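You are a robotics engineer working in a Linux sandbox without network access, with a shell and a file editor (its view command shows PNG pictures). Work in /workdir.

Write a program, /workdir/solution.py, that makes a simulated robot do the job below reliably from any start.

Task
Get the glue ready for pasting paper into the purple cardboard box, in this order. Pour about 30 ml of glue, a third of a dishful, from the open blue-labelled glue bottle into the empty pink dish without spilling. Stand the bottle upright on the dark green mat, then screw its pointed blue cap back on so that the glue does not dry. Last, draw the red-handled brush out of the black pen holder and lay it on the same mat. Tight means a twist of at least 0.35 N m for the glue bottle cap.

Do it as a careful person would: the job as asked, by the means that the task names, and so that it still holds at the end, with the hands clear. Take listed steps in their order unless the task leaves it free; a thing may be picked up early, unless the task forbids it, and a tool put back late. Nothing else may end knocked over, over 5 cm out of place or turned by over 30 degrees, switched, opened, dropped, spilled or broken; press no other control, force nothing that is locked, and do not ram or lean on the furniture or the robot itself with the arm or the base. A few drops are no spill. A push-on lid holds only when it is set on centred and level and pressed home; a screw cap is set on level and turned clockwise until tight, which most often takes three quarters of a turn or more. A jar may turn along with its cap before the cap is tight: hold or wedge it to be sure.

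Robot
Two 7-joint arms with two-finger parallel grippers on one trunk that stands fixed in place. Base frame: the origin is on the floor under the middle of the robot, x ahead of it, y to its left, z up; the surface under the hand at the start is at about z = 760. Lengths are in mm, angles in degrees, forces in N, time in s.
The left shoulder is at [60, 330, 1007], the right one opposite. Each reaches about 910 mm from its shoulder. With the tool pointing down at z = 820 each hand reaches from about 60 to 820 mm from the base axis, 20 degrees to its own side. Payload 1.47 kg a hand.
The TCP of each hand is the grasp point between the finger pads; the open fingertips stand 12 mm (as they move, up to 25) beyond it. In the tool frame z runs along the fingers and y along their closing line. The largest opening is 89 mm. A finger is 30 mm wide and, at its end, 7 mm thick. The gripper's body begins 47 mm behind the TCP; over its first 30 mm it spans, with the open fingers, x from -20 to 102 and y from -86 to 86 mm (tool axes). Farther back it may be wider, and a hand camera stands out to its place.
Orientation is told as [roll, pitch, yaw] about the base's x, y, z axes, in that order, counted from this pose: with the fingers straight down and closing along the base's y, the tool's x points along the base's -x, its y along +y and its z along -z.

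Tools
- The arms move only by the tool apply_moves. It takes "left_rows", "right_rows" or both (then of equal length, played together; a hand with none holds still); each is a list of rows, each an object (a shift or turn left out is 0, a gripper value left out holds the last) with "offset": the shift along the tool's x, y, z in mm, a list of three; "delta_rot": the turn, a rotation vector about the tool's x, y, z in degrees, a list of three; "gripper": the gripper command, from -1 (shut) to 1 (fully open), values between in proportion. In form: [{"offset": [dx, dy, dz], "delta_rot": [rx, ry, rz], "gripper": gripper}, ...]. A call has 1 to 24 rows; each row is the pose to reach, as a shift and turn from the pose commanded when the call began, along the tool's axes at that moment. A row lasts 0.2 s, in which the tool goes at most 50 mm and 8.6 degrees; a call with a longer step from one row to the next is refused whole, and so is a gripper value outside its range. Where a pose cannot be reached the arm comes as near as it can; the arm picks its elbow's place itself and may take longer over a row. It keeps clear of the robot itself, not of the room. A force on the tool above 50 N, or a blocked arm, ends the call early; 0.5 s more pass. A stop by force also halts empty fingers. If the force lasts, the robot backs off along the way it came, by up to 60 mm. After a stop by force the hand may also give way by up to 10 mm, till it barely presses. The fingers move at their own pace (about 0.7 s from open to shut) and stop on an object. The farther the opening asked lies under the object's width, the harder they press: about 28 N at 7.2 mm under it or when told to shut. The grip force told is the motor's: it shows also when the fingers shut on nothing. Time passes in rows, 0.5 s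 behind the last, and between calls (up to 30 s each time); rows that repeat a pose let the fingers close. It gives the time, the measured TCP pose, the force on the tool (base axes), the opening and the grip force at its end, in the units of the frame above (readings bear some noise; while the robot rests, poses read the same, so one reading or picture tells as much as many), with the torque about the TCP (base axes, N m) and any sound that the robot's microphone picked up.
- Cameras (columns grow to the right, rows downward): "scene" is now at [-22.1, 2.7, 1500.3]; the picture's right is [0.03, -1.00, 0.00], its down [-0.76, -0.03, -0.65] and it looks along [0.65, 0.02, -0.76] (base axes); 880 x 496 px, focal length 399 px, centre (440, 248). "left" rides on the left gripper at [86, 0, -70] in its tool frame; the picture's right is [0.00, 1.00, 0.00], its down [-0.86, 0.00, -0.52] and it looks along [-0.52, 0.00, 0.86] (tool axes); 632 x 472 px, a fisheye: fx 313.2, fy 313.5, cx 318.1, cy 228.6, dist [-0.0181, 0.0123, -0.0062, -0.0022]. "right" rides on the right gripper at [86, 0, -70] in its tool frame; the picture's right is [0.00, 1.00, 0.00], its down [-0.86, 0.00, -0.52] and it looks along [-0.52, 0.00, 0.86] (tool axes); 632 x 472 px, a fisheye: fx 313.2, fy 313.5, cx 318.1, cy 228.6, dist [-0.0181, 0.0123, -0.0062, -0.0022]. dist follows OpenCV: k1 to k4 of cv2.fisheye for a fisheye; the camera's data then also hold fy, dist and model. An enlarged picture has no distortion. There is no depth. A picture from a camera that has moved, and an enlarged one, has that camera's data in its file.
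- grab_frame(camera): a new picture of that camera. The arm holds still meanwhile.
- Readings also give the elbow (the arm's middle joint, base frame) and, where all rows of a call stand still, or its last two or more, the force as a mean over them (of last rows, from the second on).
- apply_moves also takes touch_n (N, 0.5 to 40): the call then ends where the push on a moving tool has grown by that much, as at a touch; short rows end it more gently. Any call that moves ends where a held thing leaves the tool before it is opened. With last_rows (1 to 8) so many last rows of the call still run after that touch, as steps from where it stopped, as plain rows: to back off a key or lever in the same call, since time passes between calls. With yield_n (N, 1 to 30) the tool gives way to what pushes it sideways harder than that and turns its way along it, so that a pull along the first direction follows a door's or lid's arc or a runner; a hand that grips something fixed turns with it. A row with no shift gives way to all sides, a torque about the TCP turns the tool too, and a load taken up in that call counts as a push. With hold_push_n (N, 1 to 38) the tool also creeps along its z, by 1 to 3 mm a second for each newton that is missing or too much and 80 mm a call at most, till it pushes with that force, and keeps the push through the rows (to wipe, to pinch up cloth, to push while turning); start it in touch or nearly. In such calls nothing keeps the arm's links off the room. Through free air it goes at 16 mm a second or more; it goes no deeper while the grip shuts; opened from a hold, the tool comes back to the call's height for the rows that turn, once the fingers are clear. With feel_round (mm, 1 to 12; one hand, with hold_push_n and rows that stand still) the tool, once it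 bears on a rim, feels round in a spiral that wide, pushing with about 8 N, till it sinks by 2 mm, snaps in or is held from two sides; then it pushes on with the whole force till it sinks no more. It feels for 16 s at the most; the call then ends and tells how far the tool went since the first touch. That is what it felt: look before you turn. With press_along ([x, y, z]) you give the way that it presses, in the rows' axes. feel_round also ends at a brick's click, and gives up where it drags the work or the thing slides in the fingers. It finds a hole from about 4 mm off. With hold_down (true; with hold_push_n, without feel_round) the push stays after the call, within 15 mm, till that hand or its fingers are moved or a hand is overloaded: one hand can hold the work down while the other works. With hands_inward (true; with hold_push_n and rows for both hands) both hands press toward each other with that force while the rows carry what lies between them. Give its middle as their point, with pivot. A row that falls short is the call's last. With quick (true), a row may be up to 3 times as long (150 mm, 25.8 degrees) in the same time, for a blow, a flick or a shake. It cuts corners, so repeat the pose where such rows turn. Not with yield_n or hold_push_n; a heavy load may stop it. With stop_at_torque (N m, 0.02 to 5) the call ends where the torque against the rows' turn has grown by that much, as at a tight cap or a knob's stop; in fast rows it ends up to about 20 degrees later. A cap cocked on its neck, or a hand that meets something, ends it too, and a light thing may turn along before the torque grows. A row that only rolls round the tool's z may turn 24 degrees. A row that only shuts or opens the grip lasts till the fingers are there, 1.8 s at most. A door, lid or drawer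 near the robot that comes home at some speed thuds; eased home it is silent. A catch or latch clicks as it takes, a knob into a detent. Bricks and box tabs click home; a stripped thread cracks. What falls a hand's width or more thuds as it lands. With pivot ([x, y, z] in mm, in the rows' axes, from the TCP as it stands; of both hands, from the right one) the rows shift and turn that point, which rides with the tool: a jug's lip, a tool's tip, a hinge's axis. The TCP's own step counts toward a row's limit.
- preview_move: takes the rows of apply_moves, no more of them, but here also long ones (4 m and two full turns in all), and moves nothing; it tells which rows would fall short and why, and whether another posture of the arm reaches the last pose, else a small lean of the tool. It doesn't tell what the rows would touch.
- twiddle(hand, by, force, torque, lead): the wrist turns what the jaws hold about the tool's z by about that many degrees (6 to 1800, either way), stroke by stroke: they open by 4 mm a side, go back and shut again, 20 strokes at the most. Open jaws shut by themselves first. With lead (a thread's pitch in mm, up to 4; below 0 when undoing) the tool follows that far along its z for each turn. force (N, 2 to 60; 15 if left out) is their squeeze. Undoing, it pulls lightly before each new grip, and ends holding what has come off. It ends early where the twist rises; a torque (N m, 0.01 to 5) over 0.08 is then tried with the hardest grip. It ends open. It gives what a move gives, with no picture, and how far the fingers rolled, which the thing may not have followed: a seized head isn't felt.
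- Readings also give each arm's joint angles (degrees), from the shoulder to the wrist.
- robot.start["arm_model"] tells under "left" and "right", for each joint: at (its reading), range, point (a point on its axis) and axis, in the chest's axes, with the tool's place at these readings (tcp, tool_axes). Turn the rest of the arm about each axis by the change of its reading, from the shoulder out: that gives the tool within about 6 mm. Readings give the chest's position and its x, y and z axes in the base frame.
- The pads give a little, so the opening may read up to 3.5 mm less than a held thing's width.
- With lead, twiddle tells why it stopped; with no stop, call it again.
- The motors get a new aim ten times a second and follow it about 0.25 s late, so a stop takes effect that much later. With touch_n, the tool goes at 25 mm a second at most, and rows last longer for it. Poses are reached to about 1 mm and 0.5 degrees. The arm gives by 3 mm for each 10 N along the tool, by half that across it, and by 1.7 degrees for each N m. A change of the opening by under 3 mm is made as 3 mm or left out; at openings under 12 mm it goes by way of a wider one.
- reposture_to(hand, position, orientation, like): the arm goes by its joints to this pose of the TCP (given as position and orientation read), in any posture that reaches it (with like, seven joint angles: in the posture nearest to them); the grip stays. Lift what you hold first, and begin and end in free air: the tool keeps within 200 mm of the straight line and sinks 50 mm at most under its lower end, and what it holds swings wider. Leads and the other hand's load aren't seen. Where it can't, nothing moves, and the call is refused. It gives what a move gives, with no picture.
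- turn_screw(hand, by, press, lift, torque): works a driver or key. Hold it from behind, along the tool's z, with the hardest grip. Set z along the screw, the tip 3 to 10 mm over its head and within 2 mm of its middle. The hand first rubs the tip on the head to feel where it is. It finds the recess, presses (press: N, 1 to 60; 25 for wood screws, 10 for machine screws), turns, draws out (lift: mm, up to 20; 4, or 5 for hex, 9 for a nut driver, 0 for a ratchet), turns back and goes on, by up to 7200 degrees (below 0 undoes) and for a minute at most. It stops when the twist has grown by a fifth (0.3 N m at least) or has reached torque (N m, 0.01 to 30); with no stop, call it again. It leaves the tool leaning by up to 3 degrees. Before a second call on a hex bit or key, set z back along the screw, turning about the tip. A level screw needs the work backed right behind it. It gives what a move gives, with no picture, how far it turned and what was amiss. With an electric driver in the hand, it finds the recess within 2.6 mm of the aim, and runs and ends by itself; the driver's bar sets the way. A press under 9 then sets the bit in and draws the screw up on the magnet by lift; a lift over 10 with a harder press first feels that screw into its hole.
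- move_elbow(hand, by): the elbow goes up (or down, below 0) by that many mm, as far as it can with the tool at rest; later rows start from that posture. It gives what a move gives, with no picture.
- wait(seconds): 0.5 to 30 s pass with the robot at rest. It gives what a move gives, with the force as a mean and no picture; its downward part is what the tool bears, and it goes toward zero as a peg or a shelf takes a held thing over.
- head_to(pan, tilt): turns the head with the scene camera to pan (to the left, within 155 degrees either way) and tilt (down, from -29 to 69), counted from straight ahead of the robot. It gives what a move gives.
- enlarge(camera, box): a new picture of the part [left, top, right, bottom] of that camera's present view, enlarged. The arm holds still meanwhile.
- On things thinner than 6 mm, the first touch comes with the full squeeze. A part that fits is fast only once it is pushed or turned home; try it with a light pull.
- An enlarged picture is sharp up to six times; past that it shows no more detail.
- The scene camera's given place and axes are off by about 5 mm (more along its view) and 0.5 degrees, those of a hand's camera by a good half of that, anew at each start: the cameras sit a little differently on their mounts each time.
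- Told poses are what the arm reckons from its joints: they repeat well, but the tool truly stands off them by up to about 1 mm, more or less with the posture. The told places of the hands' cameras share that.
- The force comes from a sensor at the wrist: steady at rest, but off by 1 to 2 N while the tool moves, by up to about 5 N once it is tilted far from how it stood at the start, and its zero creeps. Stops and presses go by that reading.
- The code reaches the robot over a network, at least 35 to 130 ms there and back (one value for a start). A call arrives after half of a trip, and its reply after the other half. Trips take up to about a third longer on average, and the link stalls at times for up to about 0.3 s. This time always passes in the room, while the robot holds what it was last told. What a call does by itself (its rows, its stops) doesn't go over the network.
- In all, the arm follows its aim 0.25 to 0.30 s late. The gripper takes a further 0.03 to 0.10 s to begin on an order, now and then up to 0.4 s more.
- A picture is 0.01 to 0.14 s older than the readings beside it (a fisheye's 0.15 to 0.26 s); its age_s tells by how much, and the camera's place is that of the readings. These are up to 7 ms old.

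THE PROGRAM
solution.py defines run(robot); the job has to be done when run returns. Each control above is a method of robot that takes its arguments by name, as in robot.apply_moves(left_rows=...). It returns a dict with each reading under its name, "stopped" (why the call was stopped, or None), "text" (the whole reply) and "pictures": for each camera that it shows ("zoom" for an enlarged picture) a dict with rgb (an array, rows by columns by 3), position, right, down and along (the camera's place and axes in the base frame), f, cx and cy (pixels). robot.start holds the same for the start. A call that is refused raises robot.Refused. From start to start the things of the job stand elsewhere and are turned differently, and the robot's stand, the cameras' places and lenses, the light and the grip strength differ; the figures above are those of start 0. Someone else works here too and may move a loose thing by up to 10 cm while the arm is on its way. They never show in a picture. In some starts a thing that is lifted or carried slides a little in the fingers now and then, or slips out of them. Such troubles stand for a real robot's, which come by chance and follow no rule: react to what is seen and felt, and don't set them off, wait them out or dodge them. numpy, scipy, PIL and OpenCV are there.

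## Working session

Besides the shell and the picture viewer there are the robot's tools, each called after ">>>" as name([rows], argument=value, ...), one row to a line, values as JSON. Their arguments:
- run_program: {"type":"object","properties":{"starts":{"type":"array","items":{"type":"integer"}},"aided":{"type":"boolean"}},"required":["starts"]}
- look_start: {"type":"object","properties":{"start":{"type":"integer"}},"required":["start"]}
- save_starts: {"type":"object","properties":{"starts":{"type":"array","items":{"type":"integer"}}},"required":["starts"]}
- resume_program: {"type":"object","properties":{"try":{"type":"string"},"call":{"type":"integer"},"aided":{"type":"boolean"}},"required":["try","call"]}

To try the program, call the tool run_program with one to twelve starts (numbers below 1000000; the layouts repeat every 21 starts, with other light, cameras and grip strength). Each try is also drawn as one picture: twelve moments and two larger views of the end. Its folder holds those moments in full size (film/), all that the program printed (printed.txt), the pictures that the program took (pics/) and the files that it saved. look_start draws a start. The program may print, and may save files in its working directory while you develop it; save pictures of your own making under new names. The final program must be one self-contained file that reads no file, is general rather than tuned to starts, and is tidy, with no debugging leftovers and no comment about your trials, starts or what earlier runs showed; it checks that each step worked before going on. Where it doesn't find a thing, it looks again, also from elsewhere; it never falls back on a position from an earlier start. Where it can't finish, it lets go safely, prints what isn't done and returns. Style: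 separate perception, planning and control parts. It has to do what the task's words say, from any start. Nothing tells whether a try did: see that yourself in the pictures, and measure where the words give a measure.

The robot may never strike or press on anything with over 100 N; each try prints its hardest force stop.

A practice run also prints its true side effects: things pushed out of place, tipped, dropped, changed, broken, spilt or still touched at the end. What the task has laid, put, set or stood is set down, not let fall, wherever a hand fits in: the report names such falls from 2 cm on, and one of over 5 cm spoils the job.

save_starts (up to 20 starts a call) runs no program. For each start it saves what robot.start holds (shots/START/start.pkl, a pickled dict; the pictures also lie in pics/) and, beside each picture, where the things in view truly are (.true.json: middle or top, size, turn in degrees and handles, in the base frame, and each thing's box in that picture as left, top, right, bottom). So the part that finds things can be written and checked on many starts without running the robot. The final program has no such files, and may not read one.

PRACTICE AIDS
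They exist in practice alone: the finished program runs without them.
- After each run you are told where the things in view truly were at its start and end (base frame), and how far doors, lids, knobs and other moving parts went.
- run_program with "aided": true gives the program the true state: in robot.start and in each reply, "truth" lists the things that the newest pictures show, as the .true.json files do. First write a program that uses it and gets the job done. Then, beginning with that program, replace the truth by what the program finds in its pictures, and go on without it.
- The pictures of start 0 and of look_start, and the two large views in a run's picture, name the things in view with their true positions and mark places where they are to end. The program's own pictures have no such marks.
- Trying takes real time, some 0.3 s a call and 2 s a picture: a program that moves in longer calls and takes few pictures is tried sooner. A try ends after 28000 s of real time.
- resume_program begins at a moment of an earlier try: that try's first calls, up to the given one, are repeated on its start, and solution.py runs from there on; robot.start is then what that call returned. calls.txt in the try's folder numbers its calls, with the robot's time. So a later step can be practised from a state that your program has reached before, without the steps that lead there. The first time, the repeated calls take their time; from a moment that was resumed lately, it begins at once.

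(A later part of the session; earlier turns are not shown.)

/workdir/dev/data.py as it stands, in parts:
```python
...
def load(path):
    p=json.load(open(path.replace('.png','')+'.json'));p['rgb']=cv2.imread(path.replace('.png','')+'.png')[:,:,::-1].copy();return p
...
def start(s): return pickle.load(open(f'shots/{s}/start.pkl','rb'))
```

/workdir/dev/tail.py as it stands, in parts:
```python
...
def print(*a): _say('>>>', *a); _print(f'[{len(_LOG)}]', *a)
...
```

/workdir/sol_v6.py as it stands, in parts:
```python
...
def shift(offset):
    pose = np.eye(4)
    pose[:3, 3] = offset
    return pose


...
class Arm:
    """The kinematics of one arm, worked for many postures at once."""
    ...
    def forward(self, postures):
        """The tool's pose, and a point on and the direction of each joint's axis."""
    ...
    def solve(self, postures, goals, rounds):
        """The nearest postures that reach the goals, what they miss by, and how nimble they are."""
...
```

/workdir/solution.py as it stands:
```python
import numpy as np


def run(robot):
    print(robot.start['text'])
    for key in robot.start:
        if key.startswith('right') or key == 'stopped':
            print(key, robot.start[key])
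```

```bash
cd /workdir; cp sol_v6.py solution.py; sed -n 595,770p sol_v6.py
```

```text
        """The point brought to the height of what lies under it."""
        return np.append(point[:2], MAT_TOP if self.on_mat(point) else TABLE)

    def blocks(self, leave_out=()):
        x, y = self.mat[:2, 3]
        blocks = [slab(150, 3000, -3000, 3000, TABLE - 4),
                  Block(-70, 0, 0, 0, 100, 1700),                 # the robot's mast
                  Block(60, 330, 0, 0, 65, 1060), Block(60, -330, 0, 0, 65, 1060),   # and shoulders
                  slab(x + 340, 3000, -3000, 3000, 3000),         # the wall behind the mat
                  slab(x - 35, 3000, -3000, y - 35, TABLE + 45),  # craft things beside the mat,
                  slab(x - 40, 3000, -3000, y - 120, TABLE + 75),  # the taller the farther off
                  slab(x + 150, 3000, -3000, y - 10, TABLE + 112)]
        if self.box_front is not None:
            (front, right), (_, left) = self.box_front
            blocks.append(slab(front - 10, front + 190, right - 15, left + 15, TABLE + 285))
        blocks += [post(foot, 32, 118) for foot in self.bystanders]
        if self.bottle_top is CAP_ON:
            leave_out = (*leave_out, CAP.name)
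        sizes = {BOTTLE.name: (BOTTLE_RADIUS + 4, BOTTLE_HEIGHT + 32), CAP.name: (CAP_RADIUS, CAP_HEIGHT),
                 DISH.name: (DISH_RADIUS, DISH_HEIGHT)}
        return blocks + [post(foot, *sizes[name]) for name, foot in self.feet.items() if name not in leave_out]


def gripper_balls(opening):
    """Balls (x, y, z, radius in the tool's frame) that cover the gripper and its camera."""
    half = opening / 2
    sides = ((half + 4, 9, 12), (half + 7, -10, 15), (half + 17, -36, 17), (half / 2 + 36, -62, 20), (14, -105, 36))
    middle = [(0, 0, -70, 26), (0, 0, -145, 42), (0, 0, -185, 44), (0, 0, -235, 50),
              (-42, 0, -90, 24), (88, 0, -76, 24), (55, 0, -105, 14)]
    return np.array([(0, sign * y, z, radius) for sign in (1, -1) for y, z, radius in sides] + middle, float)


def load_balls(hold, heights, radii):
    """Balls along the axis of a thing whose pose in the tool's frame is hold."""
    return np.column_stack([place(hold, np.outer(heights, Z)), radii])


def bottle_balls(hold):
    return load_balls(hold, (24, 50, 80, 108, 138), (29, 28, 28, 22, 13))


def clearance(centres, radii, blocks, others):
    """The least gap between each set of balls and the blocks or the other balls."""
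    gap = np.full(len(centres), np.inf)
    for block in blocks:
        across = np.abs(centres[..., :2] - block[:2]) - block[2:4]
        side = np.linalg.norm(np.maximum(across, 0), axis=-1) + np.minimum(across.max(-1), 0) - block.radius
        above = centres[..., 2] - block.top
        outside = np.hypot(np.maximum(side, 0), np.maximum(above, 0)) + np.minimum(np.maximum(side, above), 0)
        gap = np.minimum(gap, (outside - radii).min(1))
    for *centre, radius in others:
        gap = np.minimum(gap, (np.linalg.norm(centres - centre, axis=-1) - radii).min(1) - radius)
    return gap


class Arm:
    """The kinematics of one arm, worked for many postures at once."""

    def __init__(self, model, chest):
        self.rest = np.array(model['at'], float)
        self.low, self.high = np.array(model['range'], float).T
        self.points = place(chest, model['point'])
        self.axes = unit(model['axis']) @ chest[:3, :3].T
        tool = shift(model['tcp'])
        tool[:3, :3] = np.array(model['tool_axes']).T
        self.tool = chest @ tool

    def forward(self, postures):
        """The tool's pose, and a point on and the direction of each joint's axis."""
        frame = np.tile(np.eye(4), (len(postures), 1, 1))
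        points, axes = np.zeros((2, len(postures), 7, 3))
        for i, (point, axis) in enumerate(zip(self.points, self.axes)):
            points[:, i] = frame[:, :3, :3] @ point + frame[:, :3, 3]
            axes[:, i] = frame[:, :3, :3] @ axis
            spin = Rotation.from_rotvec(np.outer(postures[:, i] - self.rest[i], axis), degrees=True)
            frame[:, :3, :3] = frame[:, :3, :3] @ spin.as_matrix()
            frame[:, :3, 3] = points[:, i] - frame[:, :3, :3] @ point
        return frame @ self.tool, points, axes

    def solve(self, postures, goals, rounds):
        """The nearest postures that reach the goals, what they miss by, and how nimble they are."""
        for done in range(rounds + 1):
            tool, points, axes = self.forward(postures)
            miss = np.hstack([(goals[..., :3, 3] - tool[:, :3, 3]) / 300, np.radians(turn_between(tool, goals))])
            jacobian = np.dstack([np.cross(axes, tool[:, None, :3, 3] - points) / 300, axes])
            square = np.swapaxes(jacobian, 1, 2) @ jacobian
            if done < rounds:
                change = np.degrees(jacobian @ np.linalg.solve(square + 1e-4 * np.eye(6), miss[..., None]))[..., 0]
                change /= np.maximum(1, np.abs(change).max(1, keepdims=True) / 25)
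                postures = np.clip(postures + change, self.low, self.high)
        return postures, 300 * np.linalg.norm(miss, axis=1), np.sqrt(np.abs(np.linalg.eigvalsh(square)[:, 0]))

    def balls(self, postures, tool_balls):
        """Centres and radii of balls that cover the arm from the elbow on, with those in the tool."""
        tool, points, axes = self.forward(postures)
        wrist, elbow = points[:, 5], points[:, 3]
        back = axes[:, 4] * np.sum((elbow - wrist) * axes[:, 4], axis=1, keepdims=True)
        links = [elbow, wrist + 40 * axes[:, 5], wrist - 40 * axes[:, 5]]
        links += [wrist + part * back for part in (0.22, 0.44, 0.66, 0.88)]
        hand = tool_balls[:, :3] @ np.swapaxes(tool[:, :3, :3], 1, 2) + tool[:, None, :3, 3]
        return np.hstack([np.stack(links, axis=1), hand]), np.append([72, 48, 48, 66, 62, 58, 58], tool_balls[:, 3])

    def body(self, posture, opening):
        """The balls of one posture, as an obstacle for the other arm."""
        centres, radii = self.balls(np.array([posture], float), gripper_balls(opening))
        return np.column_stack([centres[0], radii])


Obstacles = namedtuple('Obstacles', 'blocks balls')
Plan = namedtuple('Plan', 'merit first last choices')


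class Ways:
    """A bundle of alternative ways for one arm, which grows stage by stage and keeps its best.

    A way's room is the least of its margins to obstacles, joint limits and singular postures,
    each as a share of what is ample; its travel is the joints' turning in degrees.
    """

    KEPT = 120

    def __init__(self, arm, postures, poses):
        self.arm = arm
        self.first = self.postures = np.array(postures, float)
        self.poses = np.array(poses, float)
        self.room = np.ones(len(self.first))
        self.travel = np.zeros(len(self.first))
        self.choices = [()] * len(self.first)

    @classmethod
    def leaping(cls, arm, posture, options, goal, tool_balls, obstacles):
        """Ways that begin by moving the joints from a posture to any that reaches goal(option)."""
        spread = np.random.default_rng(0).uniform(-1, 1, (36, 7))
        seeds = (40, -15, -20, 115, 0, 30, 0) + spread * (70, 65, 70, 30, 90, 80, 130)
        goals = np.repeat([goal(option) for option in options], len(seeds), axis=0)
        postures, miss, _ = arm.solve(np.tile(seeds, (len(options), 1)), goals, 24)
        ways = cls(arm, postures, goals)
        ways.choices = [(option,) for option in options for _ in seeds]
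        ways._take(np.flatnonzero(miss < 1))
        for part in np.linspace(0.125, 1, 8):
            ways._check(posture + part * (ways.postures - posture), tool_balls, obstacles, limits=part == 1)
        ways.travel += 0.5 * np.abs(ways.postures - posture).sum(1)
        ways._take(np.flatnonzero(ways.room > 0))
        return ways

    def _take(self, index):
        for name in ('first', 'postures', 'poses', 'room', 'travel'):
            setattr(self, name, getattr(self, name)[index])
        self.choices = [self.choices[i] for i in index]

    def _check(self, postures, tool_balls, obstacles, limits=True):
        if len(postures) == 0:
            return
        gap = clearance(*self.arm.balls(postures, tool_balls), *obstacles)
        self.room = np.minimum(self.room, np.where(gap > 0, gap / 25 + 0.2, -1))
        if limits:
            margin = np.minimum(postures - self.arm.low, self.arm.high - postures).min(1)
            self.room = np.minimum(self.room, (margin - 5) / 20)

    def merits(self):
        return self.room - self.travel / 2500

    def branch(self, options):
        """Go on from the best ways of each choice so far with each of the options."""
        counts, ranks = {}, np.zeros(len(self.choices))
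        for i in np.argsort(-self.merits()):
            ranks[i] = counts[self.choices[i]] = counts.get(self.choices[i], 0) + 1
        self._take(np.repeat(np.argsort(0.15 * ranks - self.merits())[:self.KEPT], len(options)))
        self.choices = [choice + (option,) for choice, option in zip(self.choices, itertools.cycle(options))]
        return self

    def go(self, corners, tool_balls, obstacles):
        """Follow the poses corners(*choices) as the robot would, and drop the ways that fail."""
        known = {choice: corners(*choice) for choice in set(self.choices)}
        for leg in range(len(next(iter(known.values()), ()))):
            if not self.choices:
```

```bash
cd /workdir; sed -n 1346,1455p sol_v6.py; sed -n 1480,1520p sol_v6.py; ls dev shots | head -120; cat dev/mk.sh
```

```text
def required(plan, purpose):
    if plan is None:
        raise Trouble(f'no clear way to {purpose}')
    return plan


class Job:
    """The steps of the job; each can be begun anew from a fresh look at the table."""

    def __init__(self, robot):
        self.rig = Rig(robot)
        self.head = Camera(self.rig, 'scene')
        self.hands = [Hand(self.rig, 'left'), Hand(self.rig, 'right')]
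        self.scene = Scene()
        self.memory = Memory()
        self.poured = 0.0
        self.portion = None     # the last one poured
        self.cap_spot = None    # where the cap last stood
        self.tight = False
        self.brush_laid = False

    def work(self):
        """Do the first step that is seen to be open, until none is; gives the steps that are left."""
        actions, done = (self.handle_bottle, self.handle_bottle, self.screw_cap, self.lay_brush), 0
        for _ in range(ROUNDS):
            try:
                for hand in self.hands:
                    if not hand.calibrated:
                        hand.calibrate()
                done = self.steps_done()
                if done == len(STEPS):
                    break
                actions[done]()
            except Trouble as trouble:
                print(f'Trouble: {trouble}')
                self.clear_hands()
        return STEPS[done:]

    def steps_done(self):
        """How many steps hold, from the first on, by a fresh look at the table."""
        if self.poured < ENOUGH:
            self.survey(BOTTLE, DISH)
            return 0
        self.survey(BOTTLE, CAP)
        if not self.scene.bottle_in_place():
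            return 1
        self.tight = self.tight and self.scene.bottle_top is CAP_ON
        if not self.tight:
            return 2
        self.spot_brush()
        return 4 if self.brush_laid and self.scene.brush_in_place() else 3

    def other(self, hand):
        return self.hands[hand is self.hands[0]]

    def choose(self, planner, *variants):
        """The hand that has the best plan and that plan, or None; each variant is the planner's further arguments."""
        plans = [(hand, planner(hand.arm, hand.posture, self.scene, *variant, self.other(hand).body()))
                 for hand in self.hands for variant in variants or [()]]
        return max((pair for pair in plans if pair[1]), key=lambda pair: pair[1].merit, default=None)

    def clear_hands(self):
        for hand in sorted(self.hands, key=lambda hand: -hand.pose[2, 3]):
            for action in (hand.let_go, hand.park):
                try:
                    action()
                except Trouble as trouble:
                    print(f'Trouble while letting go: {trouble}')

    # ---------------------------------------------------------------- looking round

    def lookouts(self):
        """Cameras that have been brought to one place after another from which the table shows."""
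        for hand in self.hands:
            hand.park()
        for pan, tilt in ((0, 52), (25, 58), (-25, 58)):
            self.rig.call('head_to', pan=pan, tilt=tilt)
            yield self.head
        for hand in self.hands:
            hand.leap(aim((400, 150 * hand.side, 1090), 0, 0), LOOKOUT_POSTURE)
            try:
                yield hand.camera
            finally:
                hand.park()

    def survey(self, *needed):
        """Find the mat and the things on the table anew, from more places while one is missing."""
        scene = self.scene = Scene()
        with closing(self.lookouts()) as cameras:
            for camera in cameras:
                view = camera.view()
                if scene.mat is None:
                    scene.mat = find_mat(view)
                    if scene.mat is None:
                        continue
                    scene.box_front = find_box_front(view)
                    scene.bystanders = find_bystanders(view, scene.mat)
                if all([shape.name in scene.feet or self.locate(camera, view, shape) for shape in (BOTTLE, DISH, CAP)]):
                    return
        missing = ['mat'] if scene.mat is None else [shape.name for shape in needed if shape.name not in scene.feet]
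        if missing:
            raise Trouble('cannot find the ' + ' and the '.join(missing))

    def locate(self, camera, view, shape):
        """Note where a thing is; false if the view does not show it."""
        scene = self.scene
        if shape is CAP and self.cap_spot is not None and BOTTLE.name in scene.feet:
            if camera.find_top(view, CAP_ON, scene.feet[BOTTLE.name], 4) is not None:
                scene.feet[CAP.name], scene.bottle_top = scene.feet[BOTTLE.name], CAP_ON
                return True
            raise Trouble(f'the {shape.name} is no longer as it was seen')
        return view, scene.feet[shape.name]

    # ------------------------------------------------------------------- the bottle

    def handle_bottle(self):
        """Take the bottle, pour what is still wanting, and stand it on the mat."""
        to_pour = self.poured < ENOUGH
        hand, plan = required(self.choose(plan_bottle, (to_pour,)), 'handle the bottle')
        bottle, weight = self.take_bottle(hand, plan)
        try:
            if to_pour:
                self.pour(hand, bottle, weight)
        finally:
            if bottle.in_hand():
                self.stand_bottle(hand, bottle)

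    def take_bottle(self, hand, plan):
        """Take the bottle from the side and lift it; gives it as a load, and its weight."""
        heading = plan.choices[0]
        hand.open_to(89)
        hand.leap(bottle_approach(self.scene.feet[BOTTLE.name], heading)[0], plan.first)
        _, foot = self.confirm(hand, BOTTLE)
        hand.move([bottle_approach(foot, heading)[1]])
        self.confirm(hand, BOTTLE, 14)
        hand.move([bottle_grip(foot, heading)], CAREFUL)
        hand.rest(2)
        unloaded = hand.reading('ft_force')[2]
        hand.shut_on(BOTTLE.name, 2 * BOTTLE_RADIUS - 1)
        marker = HELD_CAP_ON if self.scene.bottle_top is CAP_ON else HELD_RING
        bottle = Load(hand, BOTTLE.name, marker, gripped(hand.pose, shift(foot) @ turn(Z, heading)))
        hand.move([raised(hand.pose, CARRY_HEIGHT)], CAREFUL)
        hand.rest(2)
        weight = unloaded - hand.reading('ft_force')[2]
        if (hand.pose @ bottle.check())[2, 3] < foot[2] + CARRY_HEIGHT - 15:
            raise Trouble('the bottle has slid down in the fingers')
        return bottle, weight

    def pour(self, hand, bottle, weight):
        """Bring the bottle over the dish and pour; if the dish has been moved, go after it."""
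        for _ in range(3):
dev:
base.py
brushonly.py
col.py
data.py
dump.py
dump2.py
dump3.py
e1.py
e2.py
e3.py
e4.py
e5.py
e6.py
faults.py
flow.py
heldset.pkl
heldset.py
iks.py
kin.py
level.py
ls.py
mk.sh
mktwin.py
mont.py
null.py
over.py
ovl.py
pic.py
sum.py
t1.py
t10.py
t11.py
t12.py
t13.py
t14.py
t15.py
t16.py
t17.py
t18.py
t19.py
t2.py
t20.py
t21.py
t22.py
t23.py
t24.py
t25.py
t26.py
t3.py
t30.py
t31.py
t32.py
t33.py
t34.py
t35.py
t36.py
t37.py
t4.py
t40.py
t41.py
t42.py
t43.py
t44.py
t45.py
t46.py
t47.py
t48.py
t5.py
t6.py
t7.py
t8.py
t9.py
tail.py
twin.py
twin2.py
verify.py
vol.py

shots:
0
1
10
11
12
13
14
15
16
17
18
19
2
20
3
4
5
6
7
8
9
#!/bin/bash
# mk.sh            -> clean program;  mk.sh dev [extra files] -> with logging tail
cd /workdir
if [ "$1" = dev ]; then shift; cat parts/[1234]*.py dev/tail.py "$@" > solution.py; else cat parts/[1234]*.py > solution.py; fi
python3 -m py_compile solution.py && wc -l solution.py
```

```bash
cd /workdir; cat dev/tail.py | head -80; cat dev/brushonly.py; python3 - <<'E'
import pickle, numpy as np, importlib.util
spec=importlib.util.spec_from_file_location('s','sol_v6.py'); s=importlib.util.module_from_spec(spec); spec.loader.exec_module(s)
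st=pickle.load(open('shots/13/start.pkl','rb'))
print(st['arm_model']['right']['range'])
chest=s.shift(st['chest position']); chest[:3,:3]=np.array(st['chest axes']).T
arm=s.Arm(st['arm_model']['right'],chest)
q=np.array([[6.0, 66.4, -52.9, 30.1, -93.8, -44.2, -21.1]])
tool,pts,ax=arm.forward(q)
print(tool[0,:3,3])
print(arm.solve(q,tool,0))
for e in (20,25,30,35,40,45,50,60,70,80):
    q2=q.copy(); q2[0,3]=e
    t,p,a=arm.forward(q2)
    print(e, np.linalg.norm(p[0,5]-p[0,1]).round(1), arm.solve(q2,t,0)[2])
E
grep -rl "stretched" runs/*/printed.txt | head
```

```text
# ---- dev logging
import pickle, time as _time, traceback
np.set_printoptions(precision=1, suppress=True, linewidth=220)
_LOG = []
_TR = {}
_KEY = {'glue bottle': 'B', 'mixing dish': 'D', 'glue bottle cap': 'C', 'glue brush': 'R'}
_OUT = []
def _say(*a): _OUT.append(' '.join(map(str, (f'[{len(_LOG)}]',) + a)))
_print = print
def print(*a): _say('>>>', *a); _print(f'[{len(_LOG)}]', *a)
class _Proxy:
    def __init__(s, r): s._r = r; s.start = r.start; s.Refused = r.Refused; s._note(r.start)
    def _note(s, r):
        for t in r.get('truth') or []:
            if t['name'] in _KEY: _TR[_KEY[t['name']]] = t
    def __getattr__(s, n):
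        def f(**k):
            r = getattr(s._r, n)(**k); s._note(r)
            _LOG.append((n, k, {a: b for a, b in r.items() if a != 'pictures'}))
            if r.get('stopped') and 'asked' not in r['stopped']: _say('STOP', r['stopped'][:150])
            for line in r.get('text', '').split('\n'):
                if any(w in line for w in ('sound', 'hear', 'microphone', 'felt', 'first touch')): _say('TEXT', line[:200])
            return r
        return f
def _tru(k):
    t = _TR.get(k); return t and (t['centre'], t['tilt'])
def _wrap(owner, name, show):
    g = globals(); f = getattr(owner, name) if owner else g[name]
    def w(*a, **k):
        t = _time.time(); r = f(*a, **k); m = show(r, *a)
        if m is not None: _say(name, m, '(%.0fs)' % (_time.time() - t) if _time.time() - t > 20 else '')
        return r
    setattr(owner, name, w) if owner else g.__setitem__(name, w)
_K2 = {'glue bottle': 'B', 'dish': 'D', 'cap': 'C'}
def _hold(h): return f'{h[:3,3]} lean {np.degrees(np.arctan2(h[0,2],-h[2,2])):.1f}'
def _p(r): return None if r is None else r[:3,3]
_wrap(Camera, 'find', lambda r, c, v, sh, *a: f'{c.name} {sh.name} {_p(r)} {"" if r is None or r[2,2]>.9 else "FALLEN az %.0f"%azimuth(r[:3,2])} true {_tru(_K2[sh.name])}')
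_wrap(Camera, 'correct', lambda r, c, e: f'{e}')
_wrap(Job, 'choose', lambda r, j, why, *a: r and f'{why.__name__}: {r[0].name} merit {r[1].merit:.2f} {r[1].choices} {r[1].first.round()}')
_wrap(None, 'required', lambda r, p, why: f'{why}: merit {r.merit:.2f} {r.choices} {r.first.round()}' if isinstance(r, Plan) else None)
_wrap(Job, 'steps_done', lambda r, j: f'{r} t={j.rig.readings["clock"]}')
_wrap(None, 'fit_held', lambda r, v, sh, *a: f'{sh.name} {_hold(r.pose)} score {r.score:.2f}')
_wrap(None, 'glue_in_dish', lambda r, v, d: f'{r:.1f} share {glue_share(v, d):.3f}')
_wrap(None, 'find_mat_corner', lambda r, v, m: f'{r} mat {m[:2,3]}')
_wrap(None, 'mount_offset', lambda r, v, p: f'{r[0]} {r[1]:.2f}')
_wrap(None, 'rod_from_strokes', lambda r, *a: f'{r.end} {r.direction*100} {r.length:.0f} true {_tru("R")}')
_wrap(None, 'find_brush', lambda r, *a: f'{r and (r.end, r.direction*100, round(r.length))} true {_tru("R")}')
_wrap(Job, 'take_bottle', lambda r, *a: f'weight {r[1]:.2f}')
_wrap(Job, 'find_neck', lambda r, *a: f'{r} true {_tru("B")}')
_wrap(Job, 'seat_cap', lambda r, j, h, *a: f'{r} {h.reading("wrist_torque")[2]:.2f}')
_wrap(None, 'first_tilt', lambda r, w: f'-> {r:.1f}')
_wrap(None, 'next_tilt', lambda r, *a: f'-> {r:.1f}')
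_wrap(Hand, 'feel_down', lambda r, h, *a: f'{r} {h.pose[:3,3]} F {h.reading("ft_force")}')
_wrap(Hand, 'shut_on', lambda r, h, n, w: f'{n} {h.opening} {h.pose[:3,3]} F {h.reading("ft_force")} {_tru("C") if n=="cap" else ""}')
_wrap(Job, 'tighten', lambda r, j, h, *a: f'{[x[2][h.name+"_wrist_torque"][2] for x in _LOG[-16:] if x[0]=="wait"]} {_tru("C")}')
_run = run
def run(robot):
    try:
        _run(_Proxy(robot))
    except Exception:
        print(traceback.format_exc())
    pickle.dump(_LOG, open('log.pkl', 'wb'))
    open('dev.txt', 'w').write('\n'.join(_OUT) + '\n')

_N = [0]
def _sd(self):
    self.survey(); self.spot_brush()
    if self.brush_laid: _N[0] += 1; self.brush_laid = False
    return 4 if _N[0] >= 2 else 3
Job.steps_done = _sd
ROUNDS = 6
[[-175.0, 175.0], [-116.0, 118.0], [-175.0, 175.0], [-3.0, 181.0], [-175.0, 175.0], [-95.0, 178.0], [-175.0, 175.0]]
[ 855.82338715 -295.75113213 1004.76071535]
(array([[  6. ,  66.4, -52.9,  30.1, -93.8, -44.2, -21.1]]), array([5.32714094e-14]), array([0.00755611]))
20 648.6 [0.03779788]
25 648.7 [0.0152165]
30 647.5 [0.00712226]
35 645.2 [0.02861444]
40 641.6 [0.04924205]
45 636.8 [0.06875361]
50 630.9 [0.08698896]
60 615.3 [0.11925653]
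70 595.1 [0.14579075]
80 570.5 [0.16698669]
runs/032_start244/printed.txt
```

```bash
cd /workdir; sed -n 425,560p sol_v6.py; grep -n "def frame_along" -A8 sol_v6.py; sed -n 1150,1175p sol_v6.py; cat dev/base.py; cat runs/031_start244/pics/239_zoom.json
```

```text
def find_box_front(view):
    """The two ends of the foot of the purple box's near face, or None."""
    points = flat_points(view, 'purple', MAT_TOP)
    if len(points) == 0:
        return None
    foot = points[points[:, 0] < points[:, 0].min() + 30]
    return np.array([[foot[:, 0].min(), y] for y in (foot[:, 1].min(), foot[:, 1].max())])


Stroke = namedtuple('Stroke', 'origin normal ends pixels')
Rod = namedtuple('Rod', 'end direction length')


def red_strokes(view):
    """Thin straight red patches, the longest first: each as its plane of sight and its end rays."""
    strokes = []
    for patch in view.patches('red', least=40):
        rays = view.rays(patch)
        _, spread, (_, along, normal) = np.linalg.svd(rays, full_matrices=False)
        if spread[1] > 4.5 * spread[2]:
            ends = rays[np.argsort(rays @ along)[[0, -1]]]
            strokes.append(Stroke(view.origin, normal, unit(ends - np.outer(ends @ normal, normal)), patch))
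    return sorted(strokes, key=lambda stroke: stroke.ends[0] @ stroke.ends[1])


def stroke_near(view, rod):
    """The longest stroke that runs about where a rod is expected, or None."""
    middle = rod.end + rod.length / 2 * rod.direction
    for stroke in red_strokes(view):
        if (angle_between(stroke.ends.sum(0), middle - view.origin) < 20
                and abs(stroke.normal @ rod.direction) < 0.5):
            return stroke
    return None


def rod_between(first, last):
    return Rod(first, unit(last - first), np.linalg.norm(last - first))


def lies_flat(rod):
    return abs(rod.direction[2]) < 0.5


def rod_in_holder(view, stroke):
    """The red handle from one view, supposing that the brush stands in the pen holder."""
    upper, lower = view.project(view.origin + 100 * stroke.ends[np.argsort(-stroke.ends[:, 2])])
    return rod_between(view.at_height(upper, TABLE + 177), view.at_height(lower, TABLE + 72))


def rod_lying(view, stroke):
    """The red handle from one view, supposing that the brush lies; it is thickest near the bristles."""
    points = view.at_height(stroke.pixels, MAT_TOP + 3)
    bulk = np.average(points, axis=0, weights=np.linalg.norm(points - view.origin, axis=1) ** 3)
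    ends = view.at_height(view.project(view.origin + 100 * stroke.ends), MAT_TOP + 3)
    return rod_between(*sorted(ends, key=lambda end: -apart(end, bulk)))


def find_brush(view, mat):
    """The red handle, standing in the holder beside the mat or lying somewhere, or None."""
    for stroke in red_strokes(view):
        standing, lying = rod_in_holder(view, stroke), rod_lying(view, stroke)
        x, y, _ = place(np.linalg.inv(mat), standing.end)
        if 40 < x < 340 and -380 < y < -60 and 90 < standing.length < 145:
            return standing
        if within_reach(lying.end) and 95 < lying.length < 160:
            return lying
    return None


def rod_from_strokes(strokes, guess):
    """The red handle in space from its strokes in several views, pointing about as guess does."""
    normals = np.array([stroke.normal for stroke in strokes])
    direction = np.linalg.svd(normals)[2][-1]
    direction *= np.sign(direction @ guess.direction)
    levels = [stroke.normal @ stroke.origin for stroke in strokes]
    point = np.linalg.lstsq(np.vstack([normals, direction]), levels + [0], rcond=None)[0]
    spans = [sorted(np.linalg.lstsq(np.column_stack([direction, -ray]), stroke.origin - point, rcond=None)[0][0]
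                    for ray in stroke.ends) for stroke in strokes]
    first, last = np.median(spans, axis=0)
    return Rod(point + first * direction, direction, last - first)


def glue_share(view, dish):
    """The share of the dish's mouth that glue covers, seen from above."""
    reach = np.arange(-50, 50.1, 0.25)
    grid = dish + np.dstack([*np.meshgrid(reach, reach), np.full((len(reach),) * 2, DISH_HEIGHT)])
    pixels = np.float32(view.project(grid))
    redness = cv2.GaussianBlur(cv2.remap(view.redness, pixels, None, cv2.INTER_LINEAR), (0, 0), 2)
    outlines, _ = cv2.findContours(np.uint8(redness > 0.18), cv2.RETR_EXTERNAL, cv2.CHAIN_APPROX_SIMPLE)
    if not outlines:
        return None
    mouth = np.zeros(redness.shape, np.uint8)
    cv2.fillConvexPoly(mouth, cv2.convexHull(max(outlines, key=cv2.contourArea)), 1)
    if not 0.75 < mouth.sum() / 16 / (np.pi * DISH_RADIUS ** 2) < 1.15:
        return None
    inner = cv2.erode(mouth, np.ones((13, 13))) > 0
    return float(np.sum(redness[inner] < 0.15) / mouth.sum())


def glue_in_dish(view, dish):
    """The glue in the dish in ml: it first spreads over the floor, then rises up the sloping wall."""
    share = glue_share(view, dish)
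    if share is None:
        raise Trouble('cannot see into the dish')
    return float(np.interp(share, (0.01, 0.23, 0.47, 0.515, 0.553, 0.585, 0.7), (0, 5, 13, 20, 29, 37, 70)))


# ======================================================================== planning

GRIP_HEIGHT = 72.0      # where the bottle is taken for pouring
STEADY_HEIGHT = 55.0    # where it is held while the cap goes on
CARRY_HEIGHT = 58.0     # of the bottle's foot above the table
WANTED = 30.0           # ml of glue
ENOUGH = 27.0
FLOOR_COVERED = 17.0
LOOK_TILT = 55.0        # too little for glue to run, and the hand's camera sees the dish
MOST_TILT = 104.0
POUR_ROLL = 50.0        # the hand's place round the bottle, from straight above it
CAP_LEAN = 15.0         # a leaning hand reaches farther
STROKE = 60.0           # of the cap between two grips
THREAD_PITCH = 3.0
BRUSH_GRIP = 40.0       # from the end of the handle
BRUSH_SLANT = 60.0      # of the fingers to the brush
BOTTLE_SPOT = np.array([49.0, 170.0, 0.0])    # on the mat, from its near right corner
BRUSH_SPOT = np.array([45.0, 44.0, 0.0])      # of the handle's end

Block = namedtuple('Block', 'x y half_x half_y radius top')


def post(foot, radius, height):
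    return Block(foot[0], foot[1], 0, 0, radius, foot[2] + height)


def slab(x_from, x_to, y_from, y_to, top):
    return Block((x_from + x_to) / 2, (y_from + y_to) / 2, (x_to - x_from) / 2, (y_to - y_from) / 2, 0, top)
60:def frame_along(origin, axis):
61-    """A pose at origin whose z is axis, reached from the upright by the shortest turn."""
62-    hinge = np.cross(Z, axis)
63-    if np.linalg.norm(hinge) < 1e-9:
64-        hinge = X
65-    return shift(origin) @ turn(hinge, angle_between(Z, axis))
66-
67-
68-def place(pose, points):
        self.latest = None

    def view(self):
        self.rig.call('wait', seconds=0.5)
        picture = self.rig.call('grab_frame', camera=self.name)['pictures'][self.name]
        self.latest = View(picture, self.gains, self.offset)
        return self.latest

    def correct(self, error):
        """Allow from now on for the latest view having shown things too near by error."""
        self.offset = self.offset + self.latest.axes @ error

    def closer(self, view, point, radius):
        """The surroundings of a point in the present view, enlarged if they are small in it."""
        if radius * view.scale(point) > view.size[1] / 3:
            return view
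        reply = self.rig.call('enlarge', camera=self.name, box=view.box_round(point, radius))
        close = View(reply['pictures']['zoom'], self.gains)
        close.origin = view.origin
        return close

    def find(self, view, shape, scene, near=None):
        """The pose of a thing on the table in the present view, or None."""
        feet = [pose[:3, 3] for pose, score in candidates(view, shape) if score > shape.least_score / 3]
        best = Sighting(None, shape.least_score)
        for foot in [foot for foot in feet if near is None or apart(foot, near) < 150][:3]:
import numpy as np, cv2, pickle, time
from scipy.spatial.transform import Rotation as Rot
np.set_printoptions(precision=1,suppress=True,linewidth=200)
R0=np.diag([-1.,1,-1]); Z=np.array([0,0,1.])
def ori(o): return Rot.from_euler('xyz',o,degrees=True).as_matrix()@R0
def rpy(R): return [float(v) for v in Rot.from_matrix(R@R0).as_euler('xyz',degrees=True)]
def rot(axis,deg):
    a=np.asarray(axis,float);return Rot.from_rotvec(a/np.linalg.norm(a)*np.radians(deg)).as_matrix()
def side(psi,phi):
    z=np.array([np.cos(np.radians(phi)),0,-np.sin(np.radians(phi))]);x=np.array([np.sin(np.radians(phi)),0,np.cos(np.radians(phi))])
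    return rot([0,0,1],psi)@np.c_[x,np.cross(z,x),z]
def proj(p,X):
    d=np.asarray(X,float)-p['position'];x,y,z=d@p['right'],d@p['down'],d@p['along']
    if p.get('model')=='fisheye':
        r=np.hypot(x,y);t=np.arctan2(r,z);k=p['dist'];td=t*(1+k[0]*t**2+k[1]*t**4+k[2]*t**6+k[3]*t**8)
        return np.array([p['cx']+p['f']*td*x/r,p['cy']+p['fy']*td*y/r])
    return np.array([p['cx']+p['f']*x/z,p['cy']+p['f']*y/z])
class B:
    def __init__(s,robot):
        s.r=robot;s.last=robot.start;s.log=[];s.cmd={h:s.pose(h) for h in('left','right')};s.cam={}
        s.cam.update(robot.start.get('pictures',{}));s.truth={};s.tr(robot.start)
    def tr(s,r):
        for t in r.get('truth') or []: s.truth[t['name']]=t
    def pose(s,h): return np.array(s.last[h+'_position']),ori(s.last[h+'_orientation'])
    def call(s,n,**k):
        r=getattr(s.r,n)(**k)
        if 'left_position' in r: s.last=r
        s.tr(r)
        s.log.append((n,k,{a:b for a,b in r.items() if a!='pictures'}));pickle.dump(s.log,open('log.pkl','wb'))
        return r
    def show(s,h,tag=''):
        r=s.last;print(len(s.log),tag,'t',r['clock'],h,r[h+'_position'],r[h+'_orientation'],'F',r[h+'_ft_force'],'T',r[h+'_wrist_torque'],'open',r[h+'_opening'],r[h+'_finger_force'],'q',r[h+'_joint angles'],'stop',r['stopped'],[ (k,v) for k,v in r.items() if 'sound' in k or 'hear' in k])
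    def path(s,h,poses,mm=40,deg=7,grip=None,**k):
        p,R=s.cmd[h];way=[]
        for p1,R1 in poses:
            p1=np.array(p1,float);w=Rot.from_matrix(R1@R.T).as_rotvec()
            n=max(1,int(np.ceil(max(np.linalg.norm(p1-p)/mm,np.degrees(np.linalg.norm(w))/deg))))
            way+=[(p+(p1-p)*i/n,Rot.from_rotvec(w*i/n).as_matrix()@R) for i in range(1,n+1)];p,R=p1,R1
        for i in range(0,len(way),24):
            p,R=s.cmd[h];rows=[{'offset':(R.T@(a-p)).tolist(),'delta_rot':Rot.from_matrix(R.T@b).as_rotvec(degrees=True).tolist()} for a,b in way[i:i+24]]
            if grip is not None: rows[0]['gripper']=grip
            r=s.call('apply_moves',**{h+'_rows':rows},**k)
            s.cmd[h]=way[i:i+24][-1]
            if r['stopped'] or np.linalg.norm(s.pose(h)[0]-s.cmd[h][0])>6:
                print('STOP',r['stopped'],r['text'].split('head pan')[1].split('\n')[1:]);s.cmd[h]=s.pose(h);return r
        return r
    def grip(s,h,g): return s.call('apply_moves',**{h+'_rows':[{'gripper':g}]})
    def repost(s,h,p,R,like=None):
        r=s.call('reposture_to',hand=h,position=[float(v) for v in p],orientation=rpy(R),**({'like':[float(v) for v in like]} if like is not None else {}));s.cmd[h]=(np.array(p,float),R);return r
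    def grab(s,c):
        s.cam[c]=s.call('grab_frame',camera=c)['pictures'][c];return s.cam[c]
    def zoom(s,c,X,w):
        u,v=proj(s.cam[c],X);H,W=s.cam[c]['rgb'].shape[:2];u=np.clip(u,w,W-w);v=np.clip(v,w,H-w);return s.call('enlarge',camera=c,box=[float(u-w),float(v-w),float(u+w),float(v+w)])['pictures']['zoom']
{"position": [-24.8, -0.1, 1496.5], "right": [-0.0009, -1.0, 0.0], "down": [-0.7892, 0.0007, -0.6141], "along": [0.6141, -0.0006, -0.7892], "f": 823.3, "cx": 334.3, "cy": 366.9, "age_s": 0.037}
```

```bash
cd /workdir; sed -n 1,60p dev/twin2.py; grep -n "class View" -A45 sol_v6.py; grep -h "find_brush\|rod_from\|plan_brush" runs/02[68]*/dev.txt | cut -c1-230 | head -60
```

```text
_PLAN={(360.4, -154.6, 1101.6): [82.6, 85.6, 88.6, 91.6], (413.1, -207.1, 1075.8): [84.5, 87.5, 90.5], (410.6, -212.7, 1097.8): [84.0, 87.0, 90.0], (427.8, -176.4, 1053.7): [84.5, 87.5, 90.5], (353.3, -169.0, 1110.7): [84.5, 87.5, 89.3, 90.0], (340.7, -193.0, 1143.2): [83.3, 86.3, 89.3], (380.8, -262.7, 1058.7): [82.6, 85.6, 88.6, 89.5], (393.2, -244.4, 1052.7): [83.3, 86.3, 89.3], (415.5, -202.0, 1091.3): [84.5, 87.5, 89.4], (419.6, -195.1, 1040.3): [84.5, 87.5, 89.4], (366.2, -138.7, 1102.8): [84.5, 87.5, 90.3], (382.8, -259.7, 1065.8): [84.5, 87.5, 90.5]}
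def _pp(self,hand,bottle,weight,style):
    p=np.array(self.rig.robot.start['right_position']);tilts=_PLAN[min(_PLAN,key=lambda k:np.linalg.norm(p-k))]
    hold=bottle.check()
    view,dish=self.confirm(hand,DISH,150)
    dish=dish-85*turn(Z,style[0])[:3,0]
    hand.move([looking_over(dish,style,hold)],CAREFUL)
    for t in tilts:
        hold=bottle.check();hand.rest(1.5)
        way=tipping(dish,style,t,hold);hand.move(way,CAREFUL);hand.rest(5);hand.move(way[-2::-1],CAREFUL);hand.rest(3);hand.move([looking_over(dish,style,hold)],CAREFUL);hand.rest(4)
    hand.camera.view();print(tilts);bottle.width=1000;raise SystemError
Job.pour_portions=_pp
def run(robot):
    try: Job(_Proxy(robot)).work()
    except SystemError: pass
    open('dev.txt', 'w').write('\n'.join(_OUT) + '\n')
179:class View:
180-    """One picture with the camera that took it."""
181-
182-    def __init__(self, picture, gains, offset=np.zeros(3)):
183-        self.axes = np.array([picture['right'], picture['down'], picture['along']], float)
184-        self.origin = picture['position'] + offset @ self.axes
185-        self.focal = np.array([picture['f'], picture.get('fy', picture['f'])], float)
186-        self.centre = np.array([picture['cx'], picture['cy']], float)
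187-        self.fisheye = picture['dist'] if picture.get('model') == 'fisheye' else None
188-        self.rgb = cv2.GaussianBlur(picture['rgb'].astype(np.float32), (0, 0), 0.7) * np.float32(gains)
189-        self.size = np.array(self.rgb.shape[1::-1])
190-        logs = np.log(self.rgb + 4)
191-        self.redness = logs[..., 0] - logs[..., 1]
192-        self.blueness = logs[..., 2] - logs[..., 1]
193-        self._paints = {}
194-
195-    def paint(self, colour):
196-        """How much each pixel has the colour, from 0 to 1."""
197-        if colour not in self._paints:
198-            inside = [np.minimum(value - low, high - value)
199-                      for value, (low, high) in zip((self.redness, self.blueness), COLOURS[colour])]
200-            lit = np.clip((self.rgb.max(2) - 18) / 10, 0, 1)
201-            self._paints[colour] = np.clip(0.5 + np.minimum(*inside) / 0.1, 0, 1) * lit
202-        return self._paints[colour]
203-
204-    def _bent(self, angle):
205-        return angle * (1 + sum(k * angle ** (2 * i + 2) for i, k in enumerate(self.fisheye)))
206-
207-    def project(self, points):
208-        local = (np.asarray(points, float) - self.origin) @ self.axes.T
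209-        if self.fisheye is None:
210-            flat = local[..., :2] / np.maximum(local[..., 2:], 1.0)
211-        else:
212-            radius = np.linalg.norm(local[..., :2], axis=-1, keepdims=True) + 1e-9
213-            angle = np.minimum(np.arctan2(radius, local[..., 2:]), 1.4)
214-            flat = local[..., :2] / radius * self._bent(angle)
215-        return flat * self.focal + self.centre - 0.5
216-
217-    def rays(self, pixels):
218-        flat = (np.asarray(pixels, float) + 0.5 - self.centre) / self.focal
219-        if self.fisheye is not None:
220-            radius = np.linalg.norm(flat, axis=-1, keepdims=True) + 1e-9
221-            angle = radius
222-            for _ in range(6):
223-                angle = angle * radius / self._bent(angle)
224-            flat = flat / radius * np.tan(np.minimum(angle, 1.5))
[256] find_brush (array([ 860. , -252.1,  937. ]), array([ 11.9,  45.8, -88.1]), 119) true ([866.0, -207.0, 851.0], 30) 
[256] choose plan_brush: right merit 0.29 ((10, 180), 35) [ 45.  27. -37.  94. -36.  23. -81.] 
[264] rod_from_strokes [ 867.2 -253.5  940.7] [  1.5  51.9 -85.5] 127 true ([866.0, -207.0, 851.0], 30) 
[270] rod_from_strokes [ 865.8 -252.2  935.4] [ -0.3  53.3 -84.6] 95 true ([866.0, -207.0, 851.0], 30) 
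[289] find_brush (array([716.9,   9.4, 768. ]), array([83.5, 55.1, -0. ]), 143) true ([794.0, 67.0, 773.0], 93) 
[203] find_brush (array([ 805. , -249.8,  937. ]), array([ 10.2,  47.1, -87.6]), 120) true ([816.0, -207.0, 851.0], 30) 
[203] choose plan_brush: right merit 0.39 ((30, 180), 35) [ 34.  25. -15.  83. -38.  52. -74.] 
[211] rod_from_strokes [ 817.4 -254.4  932.5] [ -0.4  52.2 -85.3] 134 true ([816.0, -207.0, 851.0], 30) 
[217] rod_from_strokes [ 818.3 -254.   932.7] [ -4.2  53.8 -84.2] 111 true ([816.0, -207.0, 851.0], 30) 
[236] find_brush (array([657.2,  21.8, 768. ]), array([79.3, 60.9,  0. ]), 134) true ([733.0, 79.0, 771.0], 89) 
[257] find_brush (array([ 814.2, -359.4,  937. ]), array([  6.2,  47.8, -87.6]), 120) true ([816.0, -307.0, 851.0], 30) 
[257] choose plan_brush: right merit 0.42 ((40, 180), 35) [ 16.  21.  -6.  88. -38.  46. -84.] 
[265] rod_from_strokes [ 816.3 -356.8  938.5] [  1.   50.8 -86.1] 135 true ([816.0, -307.0, 851.0], 30) 
[271] rod_from_strokes [ 817.1 -358.8  938.5] [  0.7  51.8 -85.5] 125 true ([816.0, -307.0, 851.0], 30) 
[290] find_brush (array([660. , -83.1, 768. ]), array([79.2, 61.1,  0. ]), 137) true ([739.0, -23.0, 771.0], 89) 
[204] find_brush (array([ 810.9, -303.7,  937. ]), array([  9.4,  46.4, -88.1]), 119) true ([816.0, -257.0, 851.0], 30) 
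[204] choose plan_brush: right merit 0.38 ((30, 180), 35) [ 25.  21. -11.  90. -41.  46. -77.] 
[212] rod_from_strokes [ 813.8 -303.3  934.2] [ -0.2  52.6 -85. ] 134 true ([816.0, -257.0, 851.0], 30) 
[218] rod_from_strokes [ 814.6 -306.2  934.9] [ -2.9  53.9 -84.2] 113 true ([816.0, -257.0, 851.0], 30) 
[237] find_brush (array([666.5, -26.6, 768. ]), array([80.2, 59.7,  0. ]), 135) true ([742.0, 33.0, 771.0], 89) 
[205] find_brush (array([ 807. , -305.6,  937. ]), array([  8.7,  47. , -87.8]), 120) true ([816.0, -257.0, 851.0], 30) 
[205] choose plan_brush: right merit 0.38 ((30, 180), 35) [ 25.  19. -12.  93. -42.  43. -77.] 
[213] rod_from_strokes [ 816.7 -304.8  933.5] [  1.   51.8 -85.5] 133 true ([816.0, -257.0, 851.0], 30) 
[219] rod_from_strokes [ 818.3 -305.9  933. ] [ -2.8  53.9 -84.2] 113 true ([816.0, -257.0, 851.0], 30) 
[238] find_brush (array([657.9, -34.2, 768. ]), array([80.2, 59.7,  0. ]), 135) true ([735.0, 24.0, 771.0], 89) 
[191] find_brush (array([ 812.2, -256.6,  937. ]), array([  8.5,  47.9, -87.4]), 120) true ([816.0, -207.0, 851.0], 30) 
[191] choose plan_brush: right merit 0.38 ((30, 180), 35) [ 29.  22. -12.  89. -41.  46. -75.] 
[199] rod_from_strokes [ 815.2 -250.8  934.5] [ -0.5  52.2 -85.3] 133 true ([816.0, -207.0, 851.0], 30) 
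[205] rod_from_strokes [ 816.4 -253.1  933.7] [ -4.8  54.3 -83.8] 111 true ([816.0, -207.0, 851.0], 30) 
[224] find_brush (array([661.5,  18.6, 768. ]), array([79.8, 60.2,  0. ]), 135) true ([736.0, 78.0, 771.0], 89) 
[190] find_brush (array([ 815.1, -264.9,  937. ]), array([ 10. ,  47.8, -87.3]), 120) true ([816.0, -207.0, 851.0], 30) 
[190] choose plan_brush: right merit 0.39 ((30, 180), 35) [ 28.  25. -10.  84. -40.  50. -75.] 
[198] rod_from_strokes [ 816.5 -258.7  931.3] [  0.5  51.7 -85.6] 136 true ([816.0, -207.0, 851.0], 30) 
[204] rod_from_strokes [ 818.6 -254.9  924.4] [ -2.8  53.9 -84.2] 105 true ([816.0, -207.0, 851.0], 30) 
[223] find_brush (array([657.7,   2.2, 768. ]), array([80.5, 59.3,  0. ]), 137) true ([731.0, 67.0, 771.0], 89) 
[218] find_brush (array([ 858.8, -361.5,  937. ]), array([ 11.2,  45. , -88.6]), 119) true ([866.0, -306.0, 851.0], 30) 
[218] choose plan_brush: right merit 0.34 ((20, 180), 35) [ 24.  25. -20.  90. -38.  32. -85.] 
[226] rod_from_strokes [ 865.5 -353.4  934.2] [ -0.7  52.9 -84.9] 132 true ([866.0, -306.0, 851.0], 30) 
[232] rod_from_strokes [ 866.  -355.8  935.7] [ -3.8  53.6 -84.3] 107 true ([866.0, -306.0, 851.0], 30) 
[251] find_brush (array([708.1, -99.3, 768. ]), array([83.9, 54.4,  0. ]), 145) true ([788.0, -38.0, 773.0], 93) 
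[204] find_brush (array([ 860.1, -308.3,  937. ]), array([ 11. ,  46.6, -87.8]), 120) true ([866.0, -257.0, 851.0], 30) 
[204] choose plan_brush: right merit 0.33 ((20, 180), 25) [ 25.  26. -16.  88. -40.  35. -81.] 
[212] rod_from_strokes [ 867.4 -302.5  933.4] [ -2.1  53.2 -84.6] 131 true ([866.0, -257.0, 851.0], 30) 
[218] rod_from_strokes [ 864.8 -298.   926.5] [ -2.3  52.8 -84.9] 95 true ([866.0, -257.0, 851.0], 30) 
[237] find_brush (array([704.3, -48.3, 768. ]), array([91.1, 41.2,  0. ]), 147) true ([792.0, -5.0, 773.0], 93) 
[263] find_brush (array([ 866.5, -252.6,  937. ]), array([  9.9,  46.4, -88. ]), 119) true ([866.0, -206.0, 851.0], 30) 
[263] choose plan_brush: right merit 0.28 ((10, 180), 35) [ 42.  25. -35.  98. -38.  17. -83.] 
[271] rod_from_strokes [ 858.4 -254.6  938.2] [  1.7  50.8 -86.1] 127 true ([866.0, -206.0, 851.0], 30) 
[277] rod_from_strokes [ 859.8 -258.   937.5] [ -1.8  52.6 -85. ] 101 true ([866.0, -206.0, 851.0], 30) 
[296] find_brush (array([720.6,  18.9, 768. ]), array([83.4, 55.1,  0. ]), 145) true ([799.0, 73.0, 773.0], 93) 
[220] find_brush (array([ 816.5, -258.2,  937. ]), array([  8.6,  47. , -87.9]), 120) true ([816.0, -207.0, 851.0], 30) 
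[220] choose plan_brush: right merit 0.38 ((30, 180), 35) [ 34.  24. -18.  87. -38.  46. -77.] 
[228] rod_from_strokes [ 813.7 -261.3  936. ] [  0.5  52.4 -85.2] 134 true ([816.0, -207.0, 851.0], 30) 
[234] rod_from_strokes [ 815.3 -259.5  931.7] [ -1.7  53.3 -84.6] 107 true ([816.0, -207.0, 851.0], 30) 
[253] find_brush (array([661.9,  10.3, 768. ]), array([81.2, 58.4,  0. ]), 135) true ([736.0, 70.0, 771.0], 89) 
[265] find_brush (array([ 813.8, -360.7,  937. ]), array([  7.2,  47.6, -87.6]), 120) true ([816.0, -307.0, 851.0], 30) 
[265] choose plan_brush: right merit 0.42 ((40, 180), 35) [ 16.  23.  -6.  85. -38.  50. -83.] 
[273] rod_from_strokes [ 815.4 -354.3  934.4] [  0.1  51.9 -85.5] 134 true ([816.0, -307.0, 851.0], 30) 
[279] rod_from_strokes [ 815.  -354.4  933.4] [ -0.1  52.2 -85.3] 120 true ([816.0, -307.0, 851.0], 30) 
[298] find_brush (array([656.6, -88.1, 768. ]), array([80.2, 59.7,  0. ]), 137) true ([733.0, -27.0, 771.0], 89) 
```

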